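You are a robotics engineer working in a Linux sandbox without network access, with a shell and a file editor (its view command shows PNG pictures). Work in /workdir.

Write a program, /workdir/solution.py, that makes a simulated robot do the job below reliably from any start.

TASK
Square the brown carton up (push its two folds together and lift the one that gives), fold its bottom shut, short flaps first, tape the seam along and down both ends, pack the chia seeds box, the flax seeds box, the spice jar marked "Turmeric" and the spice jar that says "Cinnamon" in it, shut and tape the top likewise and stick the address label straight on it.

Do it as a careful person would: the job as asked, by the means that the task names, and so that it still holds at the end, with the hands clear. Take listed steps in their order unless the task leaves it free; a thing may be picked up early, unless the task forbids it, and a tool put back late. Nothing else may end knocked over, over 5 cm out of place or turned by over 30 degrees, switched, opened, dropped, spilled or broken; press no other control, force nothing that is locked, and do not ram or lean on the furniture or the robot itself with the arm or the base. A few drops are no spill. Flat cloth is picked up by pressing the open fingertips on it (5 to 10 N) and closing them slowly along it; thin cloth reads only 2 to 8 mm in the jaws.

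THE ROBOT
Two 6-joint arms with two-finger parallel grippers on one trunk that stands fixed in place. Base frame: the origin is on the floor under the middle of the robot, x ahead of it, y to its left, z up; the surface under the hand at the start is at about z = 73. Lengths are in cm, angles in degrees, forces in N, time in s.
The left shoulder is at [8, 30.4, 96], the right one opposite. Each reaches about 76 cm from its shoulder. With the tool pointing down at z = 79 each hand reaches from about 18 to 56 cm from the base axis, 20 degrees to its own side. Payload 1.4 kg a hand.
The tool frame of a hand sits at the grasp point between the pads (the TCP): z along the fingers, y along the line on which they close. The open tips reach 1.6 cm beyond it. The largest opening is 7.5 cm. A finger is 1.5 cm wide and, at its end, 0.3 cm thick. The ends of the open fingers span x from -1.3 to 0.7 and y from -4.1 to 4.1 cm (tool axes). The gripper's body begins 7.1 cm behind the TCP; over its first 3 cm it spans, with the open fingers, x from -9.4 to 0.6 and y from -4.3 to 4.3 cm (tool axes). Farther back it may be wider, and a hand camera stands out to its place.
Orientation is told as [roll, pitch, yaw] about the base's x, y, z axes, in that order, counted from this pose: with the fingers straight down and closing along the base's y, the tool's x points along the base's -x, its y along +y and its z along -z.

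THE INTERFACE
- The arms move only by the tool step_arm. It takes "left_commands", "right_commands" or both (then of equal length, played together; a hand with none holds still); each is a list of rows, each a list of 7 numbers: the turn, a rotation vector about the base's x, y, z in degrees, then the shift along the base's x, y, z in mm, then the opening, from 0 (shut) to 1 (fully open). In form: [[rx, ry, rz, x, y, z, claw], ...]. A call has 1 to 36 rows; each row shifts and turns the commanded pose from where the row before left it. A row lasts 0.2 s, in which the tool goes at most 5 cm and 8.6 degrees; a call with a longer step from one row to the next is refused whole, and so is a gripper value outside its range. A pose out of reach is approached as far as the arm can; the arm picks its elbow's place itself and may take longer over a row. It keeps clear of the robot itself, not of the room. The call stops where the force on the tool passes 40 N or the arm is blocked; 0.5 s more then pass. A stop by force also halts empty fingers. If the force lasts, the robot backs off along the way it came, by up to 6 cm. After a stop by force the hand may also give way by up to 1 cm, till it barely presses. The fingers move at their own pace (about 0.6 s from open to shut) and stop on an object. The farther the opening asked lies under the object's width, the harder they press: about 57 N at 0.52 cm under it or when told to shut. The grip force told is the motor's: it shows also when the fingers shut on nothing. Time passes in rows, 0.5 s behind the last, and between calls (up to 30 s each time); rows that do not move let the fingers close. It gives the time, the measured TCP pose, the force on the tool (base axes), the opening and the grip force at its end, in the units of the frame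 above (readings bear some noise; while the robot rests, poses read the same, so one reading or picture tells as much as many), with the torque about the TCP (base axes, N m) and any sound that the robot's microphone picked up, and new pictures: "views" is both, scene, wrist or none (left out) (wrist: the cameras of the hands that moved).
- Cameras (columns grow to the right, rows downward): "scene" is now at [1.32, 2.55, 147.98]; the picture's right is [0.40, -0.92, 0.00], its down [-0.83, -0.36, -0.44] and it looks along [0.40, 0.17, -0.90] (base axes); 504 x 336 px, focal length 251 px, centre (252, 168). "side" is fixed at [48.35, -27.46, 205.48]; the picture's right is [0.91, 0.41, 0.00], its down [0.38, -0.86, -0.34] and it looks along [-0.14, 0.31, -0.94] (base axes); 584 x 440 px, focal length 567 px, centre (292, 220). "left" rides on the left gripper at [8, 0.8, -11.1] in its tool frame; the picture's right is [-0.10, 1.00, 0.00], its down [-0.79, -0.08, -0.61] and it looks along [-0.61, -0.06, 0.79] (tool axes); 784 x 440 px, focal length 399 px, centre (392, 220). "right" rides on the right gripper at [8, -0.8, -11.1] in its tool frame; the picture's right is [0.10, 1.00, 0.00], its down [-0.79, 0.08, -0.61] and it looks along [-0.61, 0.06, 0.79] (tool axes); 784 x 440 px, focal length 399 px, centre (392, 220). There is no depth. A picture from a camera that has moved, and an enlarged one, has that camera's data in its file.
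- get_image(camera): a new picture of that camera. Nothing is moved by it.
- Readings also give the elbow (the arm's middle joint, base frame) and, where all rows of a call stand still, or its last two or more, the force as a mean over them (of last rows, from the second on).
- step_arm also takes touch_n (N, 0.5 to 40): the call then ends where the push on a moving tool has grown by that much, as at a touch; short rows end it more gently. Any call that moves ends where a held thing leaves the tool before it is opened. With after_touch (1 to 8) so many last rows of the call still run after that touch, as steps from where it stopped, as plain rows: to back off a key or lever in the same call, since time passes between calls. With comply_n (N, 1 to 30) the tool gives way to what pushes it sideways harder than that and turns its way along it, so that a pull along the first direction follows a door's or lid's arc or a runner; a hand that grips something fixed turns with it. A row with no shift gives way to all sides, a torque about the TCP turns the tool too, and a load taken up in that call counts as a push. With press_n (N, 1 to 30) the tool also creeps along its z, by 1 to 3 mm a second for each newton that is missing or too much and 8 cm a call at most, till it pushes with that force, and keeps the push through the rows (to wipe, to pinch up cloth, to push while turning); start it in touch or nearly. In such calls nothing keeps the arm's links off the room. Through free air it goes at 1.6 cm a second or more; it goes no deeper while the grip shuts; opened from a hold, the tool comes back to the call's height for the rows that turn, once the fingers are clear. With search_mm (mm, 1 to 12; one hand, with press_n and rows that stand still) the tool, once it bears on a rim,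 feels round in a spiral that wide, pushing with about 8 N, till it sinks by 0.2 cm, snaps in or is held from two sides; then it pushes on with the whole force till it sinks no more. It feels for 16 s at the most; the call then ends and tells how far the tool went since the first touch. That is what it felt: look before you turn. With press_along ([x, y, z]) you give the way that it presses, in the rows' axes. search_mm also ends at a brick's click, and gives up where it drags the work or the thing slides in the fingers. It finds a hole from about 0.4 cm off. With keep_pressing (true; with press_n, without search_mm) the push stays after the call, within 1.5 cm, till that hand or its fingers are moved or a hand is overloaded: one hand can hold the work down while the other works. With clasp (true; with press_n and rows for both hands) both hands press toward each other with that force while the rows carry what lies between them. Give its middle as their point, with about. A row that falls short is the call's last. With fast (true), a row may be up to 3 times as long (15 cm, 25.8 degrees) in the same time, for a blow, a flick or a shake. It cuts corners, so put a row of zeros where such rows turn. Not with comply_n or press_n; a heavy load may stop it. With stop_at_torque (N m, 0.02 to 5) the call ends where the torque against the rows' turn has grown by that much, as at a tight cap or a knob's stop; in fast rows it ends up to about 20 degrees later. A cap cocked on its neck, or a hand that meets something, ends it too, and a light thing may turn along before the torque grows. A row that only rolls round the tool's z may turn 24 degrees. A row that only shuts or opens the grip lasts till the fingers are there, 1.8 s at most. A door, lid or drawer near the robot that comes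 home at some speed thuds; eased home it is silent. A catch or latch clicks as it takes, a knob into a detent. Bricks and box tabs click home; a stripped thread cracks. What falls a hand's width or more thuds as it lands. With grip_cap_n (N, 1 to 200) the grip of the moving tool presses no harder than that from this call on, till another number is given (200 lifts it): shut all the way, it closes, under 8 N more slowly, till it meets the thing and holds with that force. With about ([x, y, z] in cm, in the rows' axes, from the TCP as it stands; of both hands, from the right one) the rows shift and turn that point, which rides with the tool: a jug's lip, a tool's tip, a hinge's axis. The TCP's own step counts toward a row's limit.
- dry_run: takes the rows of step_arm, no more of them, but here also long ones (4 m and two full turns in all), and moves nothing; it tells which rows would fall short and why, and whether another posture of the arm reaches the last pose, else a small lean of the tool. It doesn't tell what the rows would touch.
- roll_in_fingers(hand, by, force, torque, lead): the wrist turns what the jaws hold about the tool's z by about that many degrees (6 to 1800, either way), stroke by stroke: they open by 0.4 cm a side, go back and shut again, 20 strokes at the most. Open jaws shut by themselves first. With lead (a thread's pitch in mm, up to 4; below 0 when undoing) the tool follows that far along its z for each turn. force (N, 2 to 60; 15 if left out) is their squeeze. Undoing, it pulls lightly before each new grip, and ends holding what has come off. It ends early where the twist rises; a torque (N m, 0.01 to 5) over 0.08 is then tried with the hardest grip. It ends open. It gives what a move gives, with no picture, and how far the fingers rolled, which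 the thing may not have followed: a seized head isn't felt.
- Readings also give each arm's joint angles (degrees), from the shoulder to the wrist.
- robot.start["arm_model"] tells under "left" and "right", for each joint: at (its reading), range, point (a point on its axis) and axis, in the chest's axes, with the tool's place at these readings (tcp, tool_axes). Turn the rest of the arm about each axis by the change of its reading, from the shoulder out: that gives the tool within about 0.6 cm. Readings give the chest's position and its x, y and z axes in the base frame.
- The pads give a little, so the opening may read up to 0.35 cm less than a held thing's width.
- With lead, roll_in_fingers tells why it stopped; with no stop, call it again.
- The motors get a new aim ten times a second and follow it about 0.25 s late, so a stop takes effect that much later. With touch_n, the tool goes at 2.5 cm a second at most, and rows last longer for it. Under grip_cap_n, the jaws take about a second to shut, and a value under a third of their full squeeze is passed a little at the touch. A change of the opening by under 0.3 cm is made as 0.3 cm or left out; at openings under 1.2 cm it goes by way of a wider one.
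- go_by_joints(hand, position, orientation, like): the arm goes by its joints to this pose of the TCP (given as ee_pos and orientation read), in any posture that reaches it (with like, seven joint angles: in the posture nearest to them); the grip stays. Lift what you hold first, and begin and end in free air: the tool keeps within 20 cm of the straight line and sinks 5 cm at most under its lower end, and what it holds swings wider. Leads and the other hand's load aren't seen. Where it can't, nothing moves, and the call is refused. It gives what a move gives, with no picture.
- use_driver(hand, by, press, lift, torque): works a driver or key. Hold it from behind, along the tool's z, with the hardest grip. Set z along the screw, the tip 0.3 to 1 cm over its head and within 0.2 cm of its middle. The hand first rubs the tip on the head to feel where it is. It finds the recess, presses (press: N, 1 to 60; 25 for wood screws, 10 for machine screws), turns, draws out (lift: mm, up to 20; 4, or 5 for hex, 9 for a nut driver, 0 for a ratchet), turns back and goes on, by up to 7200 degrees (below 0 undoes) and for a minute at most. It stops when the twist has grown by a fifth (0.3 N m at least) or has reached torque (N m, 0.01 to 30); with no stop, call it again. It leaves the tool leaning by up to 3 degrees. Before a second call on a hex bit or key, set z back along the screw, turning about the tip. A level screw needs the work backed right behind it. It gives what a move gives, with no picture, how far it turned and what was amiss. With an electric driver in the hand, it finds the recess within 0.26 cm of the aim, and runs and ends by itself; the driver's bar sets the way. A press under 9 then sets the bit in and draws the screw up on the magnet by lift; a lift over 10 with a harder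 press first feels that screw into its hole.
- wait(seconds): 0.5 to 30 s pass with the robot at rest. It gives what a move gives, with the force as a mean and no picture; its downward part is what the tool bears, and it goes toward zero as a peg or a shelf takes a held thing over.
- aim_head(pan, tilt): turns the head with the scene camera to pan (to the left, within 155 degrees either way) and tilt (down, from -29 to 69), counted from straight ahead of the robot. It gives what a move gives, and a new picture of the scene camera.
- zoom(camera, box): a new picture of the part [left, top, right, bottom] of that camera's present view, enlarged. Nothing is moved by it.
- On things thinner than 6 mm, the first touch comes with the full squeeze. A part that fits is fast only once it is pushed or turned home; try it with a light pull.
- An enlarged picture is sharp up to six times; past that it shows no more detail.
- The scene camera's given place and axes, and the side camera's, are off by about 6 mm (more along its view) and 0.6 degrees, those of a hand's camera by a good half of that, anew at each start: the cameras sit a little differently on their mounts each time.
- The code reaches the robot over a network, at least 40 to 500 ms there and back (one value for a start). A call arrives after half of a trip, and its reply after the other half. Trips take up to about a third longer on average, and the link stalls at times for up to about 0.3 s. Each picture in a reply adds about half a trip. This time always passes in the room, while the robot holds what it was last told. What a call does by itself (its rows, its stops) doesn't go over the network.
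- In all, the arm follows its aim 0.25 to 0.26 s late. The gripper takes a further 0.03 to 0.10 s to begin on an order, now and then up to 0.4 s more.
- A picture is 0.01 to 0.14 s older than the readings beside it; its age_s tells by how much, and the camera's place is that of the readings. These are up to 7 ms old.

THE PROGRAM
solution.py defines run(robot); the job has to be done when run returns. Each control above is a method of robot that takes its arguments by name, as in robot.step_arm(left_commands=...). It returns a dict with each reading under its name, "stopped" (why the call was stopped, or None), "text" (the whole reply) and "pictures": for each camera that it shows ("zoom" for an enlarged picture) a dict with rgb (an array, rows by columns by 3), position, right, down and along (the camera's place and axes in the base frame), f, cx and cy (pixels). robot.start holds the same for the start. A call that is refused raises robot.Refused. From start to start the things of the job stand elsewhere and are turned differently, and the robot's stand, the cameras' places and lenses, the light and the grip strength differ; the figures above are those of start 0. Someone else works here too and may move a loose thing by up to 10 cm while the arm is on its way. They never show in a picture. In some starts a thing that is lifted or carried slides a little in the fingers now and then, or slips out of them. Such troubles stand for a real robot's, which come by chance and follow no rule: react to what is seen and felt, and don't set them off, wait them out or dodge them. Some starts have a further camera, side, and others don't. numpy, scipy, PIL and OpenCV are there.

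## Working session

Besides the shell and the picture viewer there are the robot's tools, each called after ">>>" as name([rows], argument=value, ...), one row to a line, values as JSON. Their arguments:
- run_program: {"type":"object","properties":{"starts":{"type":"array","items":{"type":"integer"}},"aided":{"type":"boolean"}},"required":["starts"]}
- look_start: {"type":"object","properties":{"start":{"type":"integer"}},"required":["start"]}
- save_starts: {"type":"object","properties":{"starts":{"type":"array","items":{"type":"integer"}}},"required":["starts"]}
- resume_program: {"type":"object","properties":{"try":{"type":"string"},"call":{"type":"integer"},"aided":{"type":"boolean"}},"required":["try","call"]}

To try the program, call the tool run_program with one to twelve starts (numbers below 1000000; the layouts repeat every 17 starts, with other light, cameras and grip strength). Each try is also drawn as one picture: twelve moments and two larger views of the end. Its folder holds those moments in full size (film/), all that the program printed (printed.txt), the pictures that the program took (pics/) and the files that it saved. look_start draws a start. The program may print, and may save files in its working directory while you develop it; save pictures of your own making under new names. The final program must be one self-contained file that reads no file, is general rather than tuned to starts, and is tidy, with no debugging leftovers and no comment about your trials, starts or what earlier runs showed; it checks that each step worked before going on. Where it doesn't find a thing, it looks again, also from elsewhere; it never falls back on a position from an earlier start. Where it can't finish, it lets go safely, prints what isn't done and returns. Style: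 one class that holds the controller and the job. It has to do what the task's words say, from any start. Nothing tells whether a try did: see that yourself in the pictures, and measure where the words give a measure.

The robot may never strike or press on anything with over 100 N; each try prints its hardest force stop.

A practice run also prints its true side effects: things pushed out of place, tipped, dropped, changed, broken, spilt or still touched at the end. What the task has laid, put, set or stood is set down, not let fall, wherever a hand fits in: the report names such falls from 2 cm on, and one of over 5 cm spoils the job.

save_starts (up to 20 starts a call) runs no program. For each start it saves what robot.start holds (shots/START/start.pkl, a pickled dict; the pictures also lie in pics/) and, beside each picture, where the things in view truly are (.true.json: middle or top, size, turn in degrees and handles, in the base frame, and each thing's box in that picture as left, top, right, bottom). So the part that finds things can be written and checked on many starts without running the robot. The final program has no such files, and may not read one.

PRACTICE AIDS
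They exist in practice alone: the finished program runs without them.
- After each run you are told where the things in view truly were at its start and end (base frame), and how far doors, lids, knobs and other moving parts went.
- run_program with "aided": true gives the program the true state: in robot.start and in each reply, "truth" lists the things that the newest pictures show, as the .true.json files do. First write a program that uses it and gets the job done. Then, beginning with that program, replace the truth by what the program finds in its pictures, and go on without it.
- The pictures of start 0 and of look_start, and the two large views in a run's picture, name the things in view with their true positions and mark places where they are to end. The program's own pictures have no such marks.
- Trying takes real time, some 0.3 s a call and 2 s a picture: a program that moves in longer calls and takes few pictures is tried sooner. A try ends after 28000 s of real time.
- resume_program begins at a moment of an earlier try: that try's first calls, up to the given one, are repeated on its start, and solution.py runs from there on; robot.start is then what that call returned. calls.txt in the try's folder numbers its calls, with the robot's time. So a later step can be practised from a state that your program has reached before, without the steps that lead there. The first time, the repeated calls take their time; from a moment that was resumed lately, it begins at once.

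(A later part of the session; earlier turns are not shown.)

>>> run_program(starts=[0,1,4,14,15,16], aided=true)

```text
start 0: the program ran to its end; ended at 963 s after 296 calls; force stops 0; side effects: none; picture: runs/068_start0/film.png
truly, at the start (base frame, cm): brown carton middle [33.4, -1.2, 73.2], turned -84.0 degrees; chia seeds box middle [35.5, 38.8, 77.2], turned -134.0 degrees; brown carton inside top [29.2, -1.6, 79.8], turned -84.0 degrees; flax seeds box middle [27.5, 31.7, 77.2], turned -143.0 degrees; spice jar middle [29.7, 45.1, 77.0], turned -128.0 degrees; spice jar middle [21.9, 38.1, 77.0], turned -146.0 degrees; address label middle [38.4, 27.8, 81.0], turned -138.0 degrees; brown carton left bottom flap middle [25.4, 0.6, 73.8], turned to 0.0 degrees (shut 90.0, open 0.0); brown carton left wall middle [33.1, 1.3, 73.8], turned to 2.0 degrees (shut 90.0, open 0.0); brown carton front bottom flap middle [25.3, -2.0, 73.2], turned to 0.0 degrees (shut 90.0, open 0.0); lid middle [21.9, 38.1, 79.9], turned -146.0 degrees; lid middle [29.7, 45.1, 79.9], turned -128.0 degrees; brown carton left top flap middle [40.8, 2.1, 73.8], turned to 0.0 degrees (shut 90.0, open 0.0); brown carton front top flap middle [41.5, -0.4, 73.2], turned to 0.0 degrees (shut 90.0, open 0.0); brown carton back bottom flap middle [26.5, -14.9, 74.0], turned to 0.0 degrees (shut 90.0, open 0.0); brown carton back wall middle [34.6, -14.1, 74.0], turned to 178.0 degrees (shut 90.0, open 0.0)
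truly, at the end (base frame, cm): brown carton middle [23.6, -4.2, 84.4], turned -48.0 degrees; chia seeds box middle [35.5, 38.8, 77.2], turned -134.0 degrees; brown carton inside top [28.6, 0.2, 88.6], turned -48.0 degrees; flax seeds box middle [27.5, 31.7, 77.2], turned -143.0 degrees; spice jar middle [29.7, 45.1, 77.0], turned -128.0 degrees; spice jar middle [21.9, 38.1, 77.0], turned -146.0 degrees; address label middle [38.4, 27.8, 81.0], turned -138.0 degrees; lid middle [29.7, 45.1, 79.9], turned -128.0 degrees; lid middle [21.9, 38.1, 79.9], turned -146.0 degrees; red tape gun middle [33.9, -43.2, 76.4], turned 21.0 degrees; parcel fittings tray middle [33.0, -42.7, 73.4], turned -89.0 degrees; parcel parts tray middle [34.3, 32.4, 73.4], turned -138.0 degrees; label feeder middle [40.9, 25.0, 77.2], turned -138.0 degrees
truly, parts that move: brown carton left bottom flap turns from 90 (shut) to 0 (open) degrees: 0 at the start, 0 to 104.6 on the way, 89.6 at the end; brown carton left wall turns from 90 (shut) to 0 (open) degrees: 2 at the start, 2 to 89.6 on the way, 89.5 at the end; brown carton front bottom flap turns from 90 (shut) to 0 (open) degrees: 0 at the start, -26 to 90.4 on the way, 89.9 at the end; brown carton left top flap turns from 90 (shut) to 0 (open) degrees: 0 at the start, 0 to 0 on the way, 0 at the end; brown carton front top flap turns from 90 (shut) to 0 (open) degrees: 0 at the start, -3.2 to 3.3 on the way, 1.2 at the end; brown carton back bottom flap turns from 90 (shut) to 0 (open) degrees: 0 at the start, -14.4 to 90.4 on the way, 89.8 at the end; brown carton back wall turns from 90 (shut) to 0 (open) degrees: 178 at the start, 47 to 178 on the way, 90.5 at the end; brown carton back top flap turns from 90 (shut) to 0 (open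) degrees: 0 at the start, -0.6 to 1 on the way, -0.6 at the end
   TROUBLE the tape does not hold the seam
   TROUBLE found no way to move the carton
   TROUBLE found no way to move the carton
   TROUBLE found no way to move the carton
Gave up: found no way to move the carton. Not done: tape the bottom, tip the carton over, stand the carton upr

start 1: the program ran to its end; ended at 1514 s after 519 calls; force stops 0; side effects: none; picture: runs/068_start1/film.png
truly, at the start (base frame, cm): brown carton middle [40.9, -8.2, 73.2], turned -102.0 degrees; chia seeds box middle [47.4, 16.7, 77.2], turned 97.0 degrees; brown carton inside top [36.8, -7.4, 79.8], turned -102.0 degrees; flax seeds box middle [46.8, 27.3, 77.2], turned 88.0 degrees; spice jar middle [55.9, 17.3, 77.0], turned 103.0 degrees; spice jar middle [55.3, 27.8, 77.0], turned 85.0 degrees; address label middle [37.0, 21.3, 81.0], turned 93.0 degrees; brown carton left bottom flap middle [33.8, -4.2, 73.8], turned to 0.0 degrees (shut 90.0, open 0.0); brown carton front bottom flap middle [32.9, -6.6, 73.2], turned to 0.0 degrees (shut 90.0, open 0.0); brown carton left wall middle [41.4, -5.8, 73.8], turned to 2.0 degrees (shut 90.0, open 0.0); brown carton back bottom flap middle [30.3, -19.3, 74.0], turned to 0.0 degrees (shut 90.0, open 0.0); brown carton back wall middle [38.3, -20.9, 74.0], turned to 178.0 degrees (shut 90.0, open 0.0); brown carton left top flap middle [49.0, -7.3, 73.8], turned to 0.0 degrees (shut 90.0, open 0.0); brown carton front top flap middle [48.9, -9.8, 73.2], turned to 0.0 degrees (shut 90.0, open 0.0); label feeder middle [33.2, 21.1, 77.2], turned 93.0 degrees; brown carton back top flap middle [46.3, -22.6, 74.0], turned to 0.0 degrees (shut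 90.0, open 0.0)
truly, at the end (base frame, cm): brown carton middle [49.4, -13.4, 78.0], turned -49.0 degrees; chia seeds box middle [48.3, -19.0, 77.4], turned -140.0 degrees; brown carton inside top [44.3, -17.8, 73.8], turned -49.0 degrees; flax seeds box middle [44.2, -14.0, 77.4], turned -139.0 degrees; spice jar middle [43.8, -22.4, 77.2], turned 129.0 degrees; spice jar middle [40.8, -18.6, 77.1], turned -141.0 degrees; address label middle [41.0, -18.6, 83.0], turned 41.0 degrees; red tape gun middle [44.0, -49.2, 76.4], turned 11.0 degrees; parcel fittings tray middle [44.4, -49.3, 73.4], turned -79.0 degrees; label feeder middle [33.2, 21.1, 77.2], turned 93.0 degrees; brown carton back wall middle [39.4, -22.2, 78.0], turned to 90.6 degrees (shut 90.0, open 0.0); brown carton back top flap middle [41.9, -20.1, 82.8], turned to 90.2 degrees (shut 90.0, open 0.0); lid middle [43.8, -22.4, 80.2], turned 129.0 degrees
truly, parts that move: brown carton left bottom flap turns from 90 (shut) to 0 (open) degrees: 0 at the start, 0 to 108.4 on the way, 89.6 at the end; brown carton front bottom flap turns from 90 (shut) to 0 (open) degrees: 0 at the start, -1.7 to 90.4 on the way, 90 at the end; brown carton left wall turns from 90 (shut) to 0 (open) degrees: 2 at the start, 2 to 90.1 on the way, 89.4 at the end; brown carton back bottom flap turns from 90 (shut) to 0 (open) degrees: 0 at the start, -10.6 to 90.4 on the way, 90 at the end; brown carton back wall turns from 90 (shut) to 0 (open) degrees: 178 at the start, 46.2 to 178 on the way, 90.6 at the end; brown carton left top flap turns from 90 (shut) to 0 (open) degrees: 0 at the start, 0 to 99.6 on the way, 89.9 at the end; brown carton front top flap turns from 90 (shut) to 0 (open) degrees: 0 at the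 start, -10.7 to 90.4 on the way, 90.2 at the end; brown carton back top flap turns from 90 (shut) to 0 (open) degrees: 0 at the start, -0.2 to 90.4 on the way, 90.2 at the end
The carton is packed, taped and labelled.

start 4: the program ran to its end; ended at 1794 s after 560 calls; force stops 0; side effects: none; picture: runs/068_start4/film.png
truly, at the start (base frame, cm): brown carton middle [51.7, -6.3, 73.2], turned -82.0 degrees; chia seeds box middle [52.4, 25.7, 77.2], turned -93.0 degrees; brown carton inside top [47.5, -6.9, 79.8], turned -82.0 degrees; flax seeds box middle [51.0, 15.1, 77.2], turned -102.0 degrees; spice jar middle [44.0, 26.6, 77.0], turned -87.0 degrees; spice jar middle [42.6, 16.2, 77.0], turned -105.0 degrees; address label middle [61.7, 19.2, 81.0], turned -97.0 degrees; brown carton left bottom flap middle [43.7, -4.9, 73.8], turned to 0.0 degrees (shut 90.0, open 0.0); brown carton front bottom flap middle [43.7, -7.5, 73.2], turned to 0.0 degrees (shut 90.0, open 0.0); lid middle [42.6, 16.2, 79.9], turned -105.0 degrees; brown carton back bottom flap middle [45.5, -20.3, 74.0], turned to 0.0 degrees (shut 90.0, open 0.0); brown carton left wall middle [51.4, -3.8, 73.8], turned to 2.0 degrees (shut 90.0, open 0.0); lid middle [44.0, 26.6, 79.9], turned -87.0 degrees; brown carton back wall middle [53.5, -19.2, 74.0], turned to 178.0 degrees (shut 90.0, open 0.0); brown carton left top flap middle [59.0, -2.7, 73.8], turned to 0.0 degrees (shut 90.0, open 0.0); brown carton front top flap middle [59.8, -5.2, 73.2], turned to 0.0 degrees (shut 90.0, open 0.0)
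truly, at the end (base frame, cm): brown carton middle [50.8, -14.1, 78.0], turned -49.0 degrees; chia seeds box middle [49.6, -19.7, 77.4], turned 41.0 degrees; brown carton inside top [45.8, -18.5, 73.8], turned -49.0 degrees; flax seeds box middle [45.6, -14.5, 77.4], turned 41.0 degrees; spice jar middle [45.1, -23.6, 77.2], turned -76.0 degrees; spice jar middle [41.1, -18.4, 77.2], turned -50.0 degrees; address label middle [47.6, -15.9, 83.0], turned -140.0 degrees; brown carton back wall middle [40.8, -22.9, 78.0], turned to 90.4 degrees (shut 90.0, open 0.0); lid middle [45.0, -23.6, 80.2], turned -76.0 degrees; parcel fittings tray middle [54.4, -44.2, 73.4], turned -89.0 degrees; brown carton back top flap middle [43.3, -20.8, 82.8], turned to 90.2 degrees (shut 90.0, open 0.0)
truly, parts that move: brown carton left bottom flap turns from 90 (shut) to 0 (open) degrees: 0 at the start, 0 to 103.6 on the way, 89.6 at the end; brown carton front bottom flap turns from 90 (shut) to 0 (open) degrees: 0 at the start, -1.5 to 90.4 on the way, 90 at the end; brown carton back bottom flap turns from 90 (shut) to 0 (open) degrees: 0 at the start, -11.9 to 90.4 on the way, 90 at the end; brown carton left wall turns from 90 (shut) to 0 (open) degrees: 2 at the start, 2 to 90.8 on the way, 89.6 at the end; brown carton back wall turns from 90 (shut) to 0 (open) degrees: 178 at the start, 45.7 to 178 on the way, 90.4 at the end; brown carton left top flap turns from 90 (shut) to 0 (open) degrees: 0 at the start, 0 to 97.2 on the way, 89.8 at the end; brown carton front top flap turns from 90 (shut) to 0 (open) degrees: 0 at the start, -8.8 to 90.4 on the way, 90.2 at the end; brown carton right bottom flap turns from 90 (shut) to 0 (open) degrees: -0 at the start, -0 to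 107.8 on the way, 89.8 at the end
   TROUBLE something is in the way of the left hand
   TROUBLE something is in the way of the left hand
The carton is packed, taped and labelled.

start 14: the program ran to its end; ended at 807 s after 281 calls; force stops 0; side effects: kit carton front bottom is still touched; picture: runs/068_start14/film.png
truly, at the start (base frame, cm): brown carton middle [39.9, -26.1, 73.2], turned -88.0 degrees; chia seeds box middle [42.0, 12.3, 77.2], turned -93.0 degrees; brown carton inside top [35.7, -26.2, 79.9], turned -88.0 degrees; flax seeds box middle [40.7, 1.6, 77.2], turned -102.0 degrees; spice jar middle [33.5, 13.1, 77.0], turned -87.0 degrees; spice jar middle [32.2, 2.7, 77.0], turned -105.0 degrees; address label middle [51.4, 5.8, 81.0], turned -97.0 degrees; brown carton left bottom flap middle [32.1, -23.8, 73.8], turned to 0.0 degrees (shut 90.0, open 0.0); lid middle [32.2, 2.7, 79.9], turned -105.0 degrees; brown carton front bottom flap middle [31.8, -26.3, 73.2], turned to -0.0 degrees (shut 90.0, open 0.0); brown carton left wall middle [39.8, -23.6, 73.8], turned to 2.0 degrees (shut 90.0, open 0.0); brown carton left top flap middle [47.6, -23.3, 73.8], turned to 0.0 degrees (shut 90.0, open 0.0); lid middle [33.5, 13.1, 79.9], turned -87.0 degrees; brown carton front top flap middle [48.1, -25.8, 73.2], turned to -0.0 degrees (shut 90.0, open 0.0); brown carton back bottom flap middle [32.2, -39.3, 74.0], turned to 0.0 degrees (shut 90.0, open 0.0); brown carton back wall middle [40.3, -39.1, 74.0], turned to 178.0 degrees (shut 90.0, open 0.0)
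truly, at the end (base frame, cm): brown carton middle [22.8, -2.4, 83.5], turned -165.0 degrees; chia seeds box middle [42.0, 12.4, 77.2], turned -94.0 degrees; brown carton inside top [19.1, 4.6, 82.5], turned -165.0 degrees; flax seeds box middle [41.4, 4.8, 78.1], turned -104.0 degrees; spice jar middle [33.5, 13.6, 77.0], turned -100.0 degrees; spice jar middle [30.5, 8.1, 75.6], turned -168.0 degrees; address label middle [51.4, 5.9, 81.0], turned -97.0 degrees; red tape gun middle [43.6, -62.9, 76.4], turned 19.0 degrees; parcel fittings tray middle [43.2, -61.9, 73.4], turned -89.0 degrees
truly, parts that move: brown carton left bottom flap turns from 90 (shut) to 0 (open) degrees: 0 at the start, 0 to 109.8 on the way, 89.6 at the end; brown carton front bottom flap turns from 90 (shut) to 0 (open) degrees: -0 at the start, -0.6 to 90.4 on the way, 89.3 at the end; brown carton left wall turns from 90 (shut) to 0 (open) degrees: 2 at the start, 2 to 135 on the way, 92.8 at the end; brown carton left top flap turns from 90 (shut) to 0 (open) degrees: 0 at the start, 0 to 5.1 on the way, 1.3 at the end; brown carton front top flap turns from 90 (shut) to 0 (open) degrees: -0 at the start, -0 to 1.3 on the way, 1.3 at the end; brown carton back bottom flap turns from 90 (shut) to 0 (open) degrees: 0 at the start, -8 to 90.4 on the way, 89.3 at the end; brown carton back wall turns from 90 (shut) to 0 (open) degrees: 178 at the start, 45 to 178 on the way, 87.3 at the end; brown carton back top flap turns from 90 (shut) to 0 (open) degrees: 0 at the start, 0 to 2.7 on the way, 1.3 at the end
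   TROUBLE the tape does not hold the seam
   TROUBLE found no way to move the carton
   TROUBLE found no way to move the carton
   TROUBLE found no way to move the carton
Gave up: found no way to move the carton. Not done: tape the bottom, tip the carton over, stand the carton upr

start 15: the program ran to its end; ended at 310 s after 106 calls; force stops 0; side effects: none; picture: runs/068_start15/film.png
truly, at the start (base frame, cm): brown carton middle [51.7, -17.8, 73.2], turned -101.0 degrees; chia seeds box middle [50.8, 9.1, 77.2], turned 46.0 degrees; brown carton inside top [47.6, -17.0, 79.8], turned -101.0 degrees; flax seeds box middle [58.8, 16.2, 77.2], turned 37.0 degrees; spice jar middle [56.6, 2.9, 77.0], turned 52.0 degrees; spice jar middle [64.4, 9.9, 77.0], turned 34.0 degrees; address label middle [47.9, 20.1, 81.0], turned 42.0 degrees; brown carton left bottom flap middle [44.6, -13.9, 73.8], turned to 0.0 degrees (shut 90.0, open 0.0); brown carton front bottom flap middle [43.8, -16.3, 73.2], turned to 0.0 degrees (shut 90.0, open 0.0); brown carton back bottom flap middle [41.3, -29.0, 74.0], turned to 0.0 degrees (shut 90.0, open 0.0); brown carton left wall middle [52.2, -15.4, 73.8], turned to 2.0 degrees (shut 90.0, open 0.0); lid middle [56.6, 2.9, 79.9], turned 52.0 degrees; brown carton right bottom flap middle [41.2, -31.5, 73.4], turned to -0.0 degrees (shut 90.0, open 0.0); label feeder middle [45.4, 23.0, 77.2], turned 42.0 degrees; brown carton back wall middle [49.2, -30.6, 74.0], turned to 178.0 degrees (shut 90.0, open 0.0); brown carton left top flap middle [59.8, -16.8, 73.8], turned to 0.0 degrees (shut 90.0, open 0.0)
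truly, at the end (base frame, cm): brown carton middle [51.7, -17.8, 73.2], turned -101.0 degrees; chia seeds box middle [50.8, 9.1, 77.2], turned 46.0 degrees; brown carton inside top [47.6, -17.0, 79.8], turned -101.0 degrees; flax seeds box middle [58.8, 16.2, 77.2], turned 37.0 degrees; spice jar middle [56.6, 2.9, 77.0], turned 52.0 degrees; spice jar middle [64.4, 9.9, 77.0], turned 34.0 degrees; address label middle [47.9, 20.1, 81.0], turned 42.0 degrees; brown carton right bottom flap middle [41.2, -31.5, 73.4], turned to -0.0 degrees (shut 90.0, open 0.0); brown carton back bottom flap middle [41.3, -29.0, 74.0], turned to 0.0 degrees (shut 90.0, open 0.0); parcel fittings tray middle [53.3, -56.9, 73.4], turned -88.0 degrees; red tape gun middle [53.2, -56.4, 76.4], turned 2.0 degrees
truly, parts that move: brown carton left bottom flap turns from 90 (shut) to 0 (open) degrees: 0 at the start, 0 to 0 on the way, 0 at the end; brown carton front bottom flap turns from 90 (shut) to 0 (open) degrees: 0 at the start, 0 to 0 on the way, 0 at the end; brown carton back bottom flap turns from 90 (shut) to 0 (open) degrees: 0 at the start, 0 to 0 on the way, 0 at the end; brown carton left wall turns from 90 (shut) to 0 (open) degrees: 2 at the start, 2 to 2 on the way, 2 at the end; brown carton right bottom flap turns from 90 (shut) to 0 (open) degrees: -0 at the start, -0 to -0 on the way, -0 at the end; brown carton back wall turns from 90 (shut) to 0 (open) degrees: 178 at the start, 178 to 178 on the way, 178 at the end; brown carton left top flap turns from 90 (shut) to 0 (open) degrees: 0 at the start, 0 to 0 on the way, 0 at the end; brown carton front top flap turns from 90 (shut) to 0 (open) degrees: 0 at the start, 0 to 0 on the way, 0 at the end
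   TROUBLE did not find the turmeric jar
   TROUBLE did not find the turmeric jar
   TROUBLE did not find the turmeric jar
   TROUBLE did not find the turmeric jar
Gave up: did not find the turmeric jar. Not done: look the table over, square the carton up, stand the carton

start 16: the program ran to its end; ended at 1256 s after 442 calls; force stops 1, the hardest at 44 N; side effects: none; picture: runs/068_start16/film.png
truly, at the start (base frame, cm): brown carton middle [45.8, -10.5, 73.2], turned -88.0 degrees; chia seeds box middle [38.1, 24.2, 77.2], turned -19.0 degrees; brown carton inside top [41.5, -10.6, 79.8], turned -88.0 degrees; flax seeds box middle [47.9, 20.0, 77.2], turned -28.0 degrees; spice jar middle [34.9, 16.4, 77.0], turned -13.0 degrees; spice jar middle [44.5, 12.2, 77.0], turned -31.0 degrees; address label middle [46.9, 31.4, 81.0], turned -23.0 degrees; brown carton left bottom flap middle [37.9, -8.2, 73.8], turned to 0.0 degrees (shut 90.0, open 0.0); brown carton front bottom flap middle [37.6, -10.7, 73.2], turned to 0.0 degrees (shut 90.0, open 0.0); brown carton back bottom flap middle [38.0, -23.7, 74.0], turned to 0.0 degrees (shut 90.0, open 0.0); brown carton left wall middle [45.7, -7.9, 73.8], turned to 2.0 degrees (shut 90.0, open 0.0); lid middle [34.9, 16.4, 79.9], turned -13.0 degrees; lid middle [44.5, 12.2, 79.9], turned -31.0 degrees; brown carton back wall middle [46.2, -23.4, 74.0], turned to 178.0 degrees (shut 90.0, open 0.0); label feeder middle [48.4, 34.9, 77.2], turned -23.0 degrees; brown carton left top flap middle [53.4, -7.7, 73.8], turned to 0.0 degrees (shut 90.0, open 0.0)
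truly, at the end (base frame, cm): brown carton middle [48.7, -12.0, 78.0], turned -48.0 degrees; chia seeds box middle [47.9, -17.3, 77.4], turned 42.0 degrees; brown carton inside top [43.8, -16.5, 73.8], turned -48.0 degrees; flax seeds box middle [43.6, -12.5, 77.4], turned 41.0 degrees; spice jar middle [43.5, -21.5, 77.2], turned 59.0 degrees; spice jar middle [39.4, -16.2, 77.2], turned 29.0 degrees; address label middle [46.9, 31.4, 81.0], turned -23.0 degrees; red tape gun middle [44.7, -49.9, 76.4], turned 24.0 degrees; parcel fittings tray middle [44.3, -46.9, 73.4], turned -98.0 degrees; label feeder middle [48.4, 34.9, 77.2], turned -23.0 degrees; brown carton back top flap middle [38.9, -21.1, 86.1], turned to 0.3 degrees (shut 90.0, open 0.0); brown carton back wall middle [38.9, -21.1, 78.0], turned to 90.4 degrees (shut 90.0, open 0.0)
truly, parts that move: brown carton left bottom flap turns from 90 (shut) to 0 (open) degrees: 0 at the start, 0 to 104.9 on the way, 89.6 at the end; brown carton front bottom flap turns from 90 (shut) to 0 (open) degrees: 0 at the start, -1.6 to 90.4 on the way, 90.2 at the end; brown carton back bottom flap turns from 90 (shut) to 0 (open) degrees: 0 at the start, -10.8 to 90.4 on the way, 90 at the end; brown carton left wall turns from 90 (shut) to 0 (open) degrees: 2 at the start, 2 to 90.5 on the way, 89.6 at the end; brown carton back wall turns from 90 (shut) to 0 (open) degrees: 178 at the start, 46.1 to 178 on the way, 90.4 at the end; brown carton left top flap turns from 90 (shut) to 0 (open) degrees: 0 at the start, 0 to 100 on the way, 83.7 at the end; brown carton front top flap turns from 90 (shut) to 0 (open) degrees: 0 at the start, -10.8 to 69.1 on the way, 28 at the end; brown carton right bottom flap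 turns from 90 (shut) to 0 (open) degrees: -0 at the start, -0 to 107.6 on the way, 89.8 at the end
   TROUBLE an arm was stopped: stopped in row 6 (left hand): the held thing left the tool; the commanded pose 
   TROUBLE an arm was stopped: out of reach
   TROUBLE an arm was stopped: stopped in row 18 (left hand): the force on the tool passed its limit at 44 N (
   TROUBLE an arm was stopped: out of reach
Gave up: an arm was stopped: out of reach. Not done: fold the long top flaps, tape the top, stick the label on
```

```bash
cd /workdir; for s in 0 14; do echo == $s; grep -v "^   cal" runs/068_start$s/log.txt | cut -c1-210 | sed -n '1,/TROUBLE/p' | tail -32; done
```

```text
== 0
  m q=0.38 at [46.  -6.  79.8] yaw -84.9 skew 84 up [-0.  0.  0. -0.] [101]  C=[45.9, -6.1, 73.2] yaw -85.0 tilt 0
  m q=0.39 at [46.9 -7.6 79.8] yaw -81.5 skew 88 up [-0.  0.  0. -0.] [114]  C=[46.8, -7.6, 73.2] yaw -82.0 tilt 0
[114] 01squaup t=444 real=484 cpu=44
  m q=0.31 at [ 40.3 -15.7  84.3] yaw -85.4 skew 86 up [-1. -1. -1. -0.] [127]  C=[33.4, -16.1, 84.4] yaw -85.0 tilt 90 rightW=84
[127] 02stanbottup t=486 real=528 cpu=47
  m q=0.29 at [ 40.3 -15.6  84.3] yaw -86.1 skew 87 up [-2. 64. -3. 65.] [139]  C=[33.6, -16.2, 84.4] yaw -85.0 tilt 90 rightB=65 rightW=87
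[139] 03foldshorbottflap t=534 real=576 cpu=48
  m q=0.31 at [ 44.8 -17.3  84.3] yaw -48.5 skew 86 up [-2. 64. -3. 67.] [151]  C=[39.7, -21.7, 84.4] yaw -48.0 tilt 90 rightB=65
  m q=0.33 at [ 44.6 -17.5  84.3] yaw -49.5 skew 88 up [-4. 89. 37. 88.] [170]  C=[39.3, -21.7, 84.4] yaw -49.0 tilt 90 frontB=-12 frontT=2 rightB=88
  m q=0.36 at [ 44.8 -17.3  84.3] yaw -50.6 skew 89 up [40. 89. 30. 88.] [185]  C=[39.4, -21.5, 84.4] yaw -51.0 tilt 90 frontB=41 rightB=85
[185] 04foldlongbottflap t=682 real=755 cpu=56
   gun [ 0.01 -0.05 -0.04 -0.84  1.06 -0.03] 0.46
   roll [12.36  0.07 -5.43] 
   roll [ 9.64 -0.08 -5.4 ] 
   roll [ 9.64 -0.16 -0.92] heard: rip, rip
   roll [8.47 0.2  1.23] 
   roll [ 9.54 -1.63 -0.55] heard: rip, rip
   roll [-9.6  -0.27 -1.54] heard: snap
   roll [-10.86  -0.16  -0.77] 
   roll [-6.57 -3.12  0.41] 
   roll [-6.56 -3.05 -3.37] 
   roll [-5.14 -3.09 -4.1 ] 
   roll [-4.92 -2.76 -4.33] 
   roll [-4.83 -2.16 -4.52] 
   roll [-4.61 -1.24 -4.49] 
   roll [-13.22   0.17   4.21] 
  m q=0.11 at [ 40.6 -13.5  84.3] yaw -48.0 skew 89 up [90. 89. 91. 88.] [248]  C=[23.6, -4.2, 84.4] yaw -48.0 tilt 90 rightB=90 rightW=90
  SEARCH q=0.27 at [ 58.  -13.   84.3] yaw -90.5 skew 89 up [90. 89. 90. 89.] [254]  C=[23.6, -4.2, 84.4] yaw -48.0 tilt 90
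   tape [np.float32(-0.71352077), np.float32(-0.7586286), np.float32(-0.058707714), np.float32(-0.062949896)]
   taped False [np.float64(0.0), np.float64(0.0)]
[255] in ['tape_shut']
   TROUBLE the tape does not hold the seam
== 14
  m q=0.35 at [ 50.1 -18.5  79.8] yaw -85.4 skew 20 up [-0. -0. -0.  0.] [83]  C=[49.4, -18.9, 73.2] yaw -85.0 tilt 0
  m q=0.37 at [ 50.2 -18.8  79.8] yaw -84.2 skew 90 up [-0. -0. -0.  0.] [96]  C=[49.5, -19.2, 73.2] yaw -84.0 tilt 0
[96] 01squaup t=341 real=398 cpu=45
  m q=0.31 at [ 39.4 -16.9  84.3] yaw -85.8 skew 89 up [-1. -3. -1.  0.] [108]  C=[31.9, -17.5, 84.4] yaw -86.0 tilt 90 rightW=88
[108] 02stanbottup t=378 real=438 cpu=47
  m q=0.35 at [ 39.4 -16.9  84.3] yaw -85.8 skew 89 up [-1. 61. -1. 64.] [120]  C=[32.0, -17.6, 84.4] yaw -86.0 tilt 90 rightB=61
[120] 03foldshorbottflap t=422 real=482 cpu=49
  m q=0.28 at [ 44.5 -18.6  84.3] yaw -49.0 skew 88 up [-1. 61. -1. 67.] [131]  C=[38.5, -23.2, 84.4] yaw -49.0 tilt 90 rightB=61
  m q=0.34 at [ 44.5 -18.9  84.3] yaw -49.5 skew 88 up [-2. 90. 42. 89.] [150]  C=[38.4, -23.4, 84.4] yaw -50.0 tilt 90 rightB=88
  m q=0.36 at [ 44.6 -18.8  84.3] yaw -49.9 skew 89 up [39. 89. 35. 89.] [163]  C=[38.5, -23.4, 84.4] yaw -50.0 tilt 90 frontB=41 rightB=86
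[163] 04foldlongbottflap t=553 real=635 cpu=57
   gun [-0.13 -0.27 -0.37 -0.07 -0.33  0.  ] 0.50
   roll [12.6  -0.   -5.25] 
   roll [ 9.9  -0.14 -4.98] 
   roll [ 9.94 -0.23 -0.68] heard: rip, rip
   roll [8.56 0.06 1.41] heard: rip
   roll [ 9.7  -1.77 -0.23] heard: rip
   roll [-8.68 -0.66 -0.42] 
   roll [-11.13   0.52   0.24] 
   roll [-6.87 -2.82  0.73] 
   roll [-5.92 -2.87 -0.29] 
   roll [-5.52 -2.79 -3.85] 
   roll [-5.28 -2.2  -3.88] 
   roll [-4.91 -1.54 -3.82] 
   roll [-4.64 -0.86 -3.92] 
   roll [-13.3    0.3    4.43] 
  m q=0.07 at [ 47.2 -16.4  84.3] yaw -53.6 skew 89 up [90. 89. 90. 89.] [219]  C=[22.6, -2.2, 83.7] yaw -166.0 tilt 81
  SEARCH q=0.25 at [ 43.4 -13.4  84.3] yaw -91.9 skew 85 up [90. 89. 90. 89.] [225]  C=[22.6, -2.2, 83.7] yaw -166.0 tilt 81
   tape [np.float32(-0.6931472), np.float32(-0.7011795), np.float32(-0.07917905), np.float32(-0.3180778)]
   taped False [np.float64(0.0), np.float64(0.0)]
[226] in ['tape_shut']
   TROUBLE the tape does not hold the seam
```

```bash
cd /workdir && ls && wc -l src/*.py && cat build
```

```text
S.py
__pycache__
build
dev
exp
last
lib.py
mk
pics
runs
shots
solution.py
src
start0
tools
view
   262 src/a_geometry.py
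   176 src/b_models.py
   200 src/b_vision.py
   290 src/c_control.py
    51 src/d_capture.py
    95 src/e_calibrate.py
   196 src/f_survey.py
   173 src/g_open.py
   165 src/h_carry.py
    99 src/i_fold.py
    94 src/j_gun.py
   125 src/j_tape.py
   110 src/k_pack.py
   121 src/l_label.py
   121 src/m_job.py
     4 src/z_run.py
  2282 total
#!/usr/bin/env python3
"""build [dev/x.py [state.pkl]]: concatenates src/ (+ dev wrapper, test file, embedded state) into solution.py"""
import sys,glob,py_compile,base64,os
os.chdir('/workdir')
s=''.join(open(f).read() for f in sorted(glob.glob('src/[a-y]_*.py')))
if len(sys.argv)>1:
    st=base64.b64encode(open(sys.argv[2],'rb').read()).decode() if len(sys.argv)>2 else None
    s+='\n\nSTATE='+repr(st)+'\n'+open('dev/wrap.py').read()+'\n'+open(sys.argv[1]).read()
else: s+=open('src/z_run.py').read()
open('solution.py','w').write(s); py_compile.compile('solution.py',doraise=True)
```

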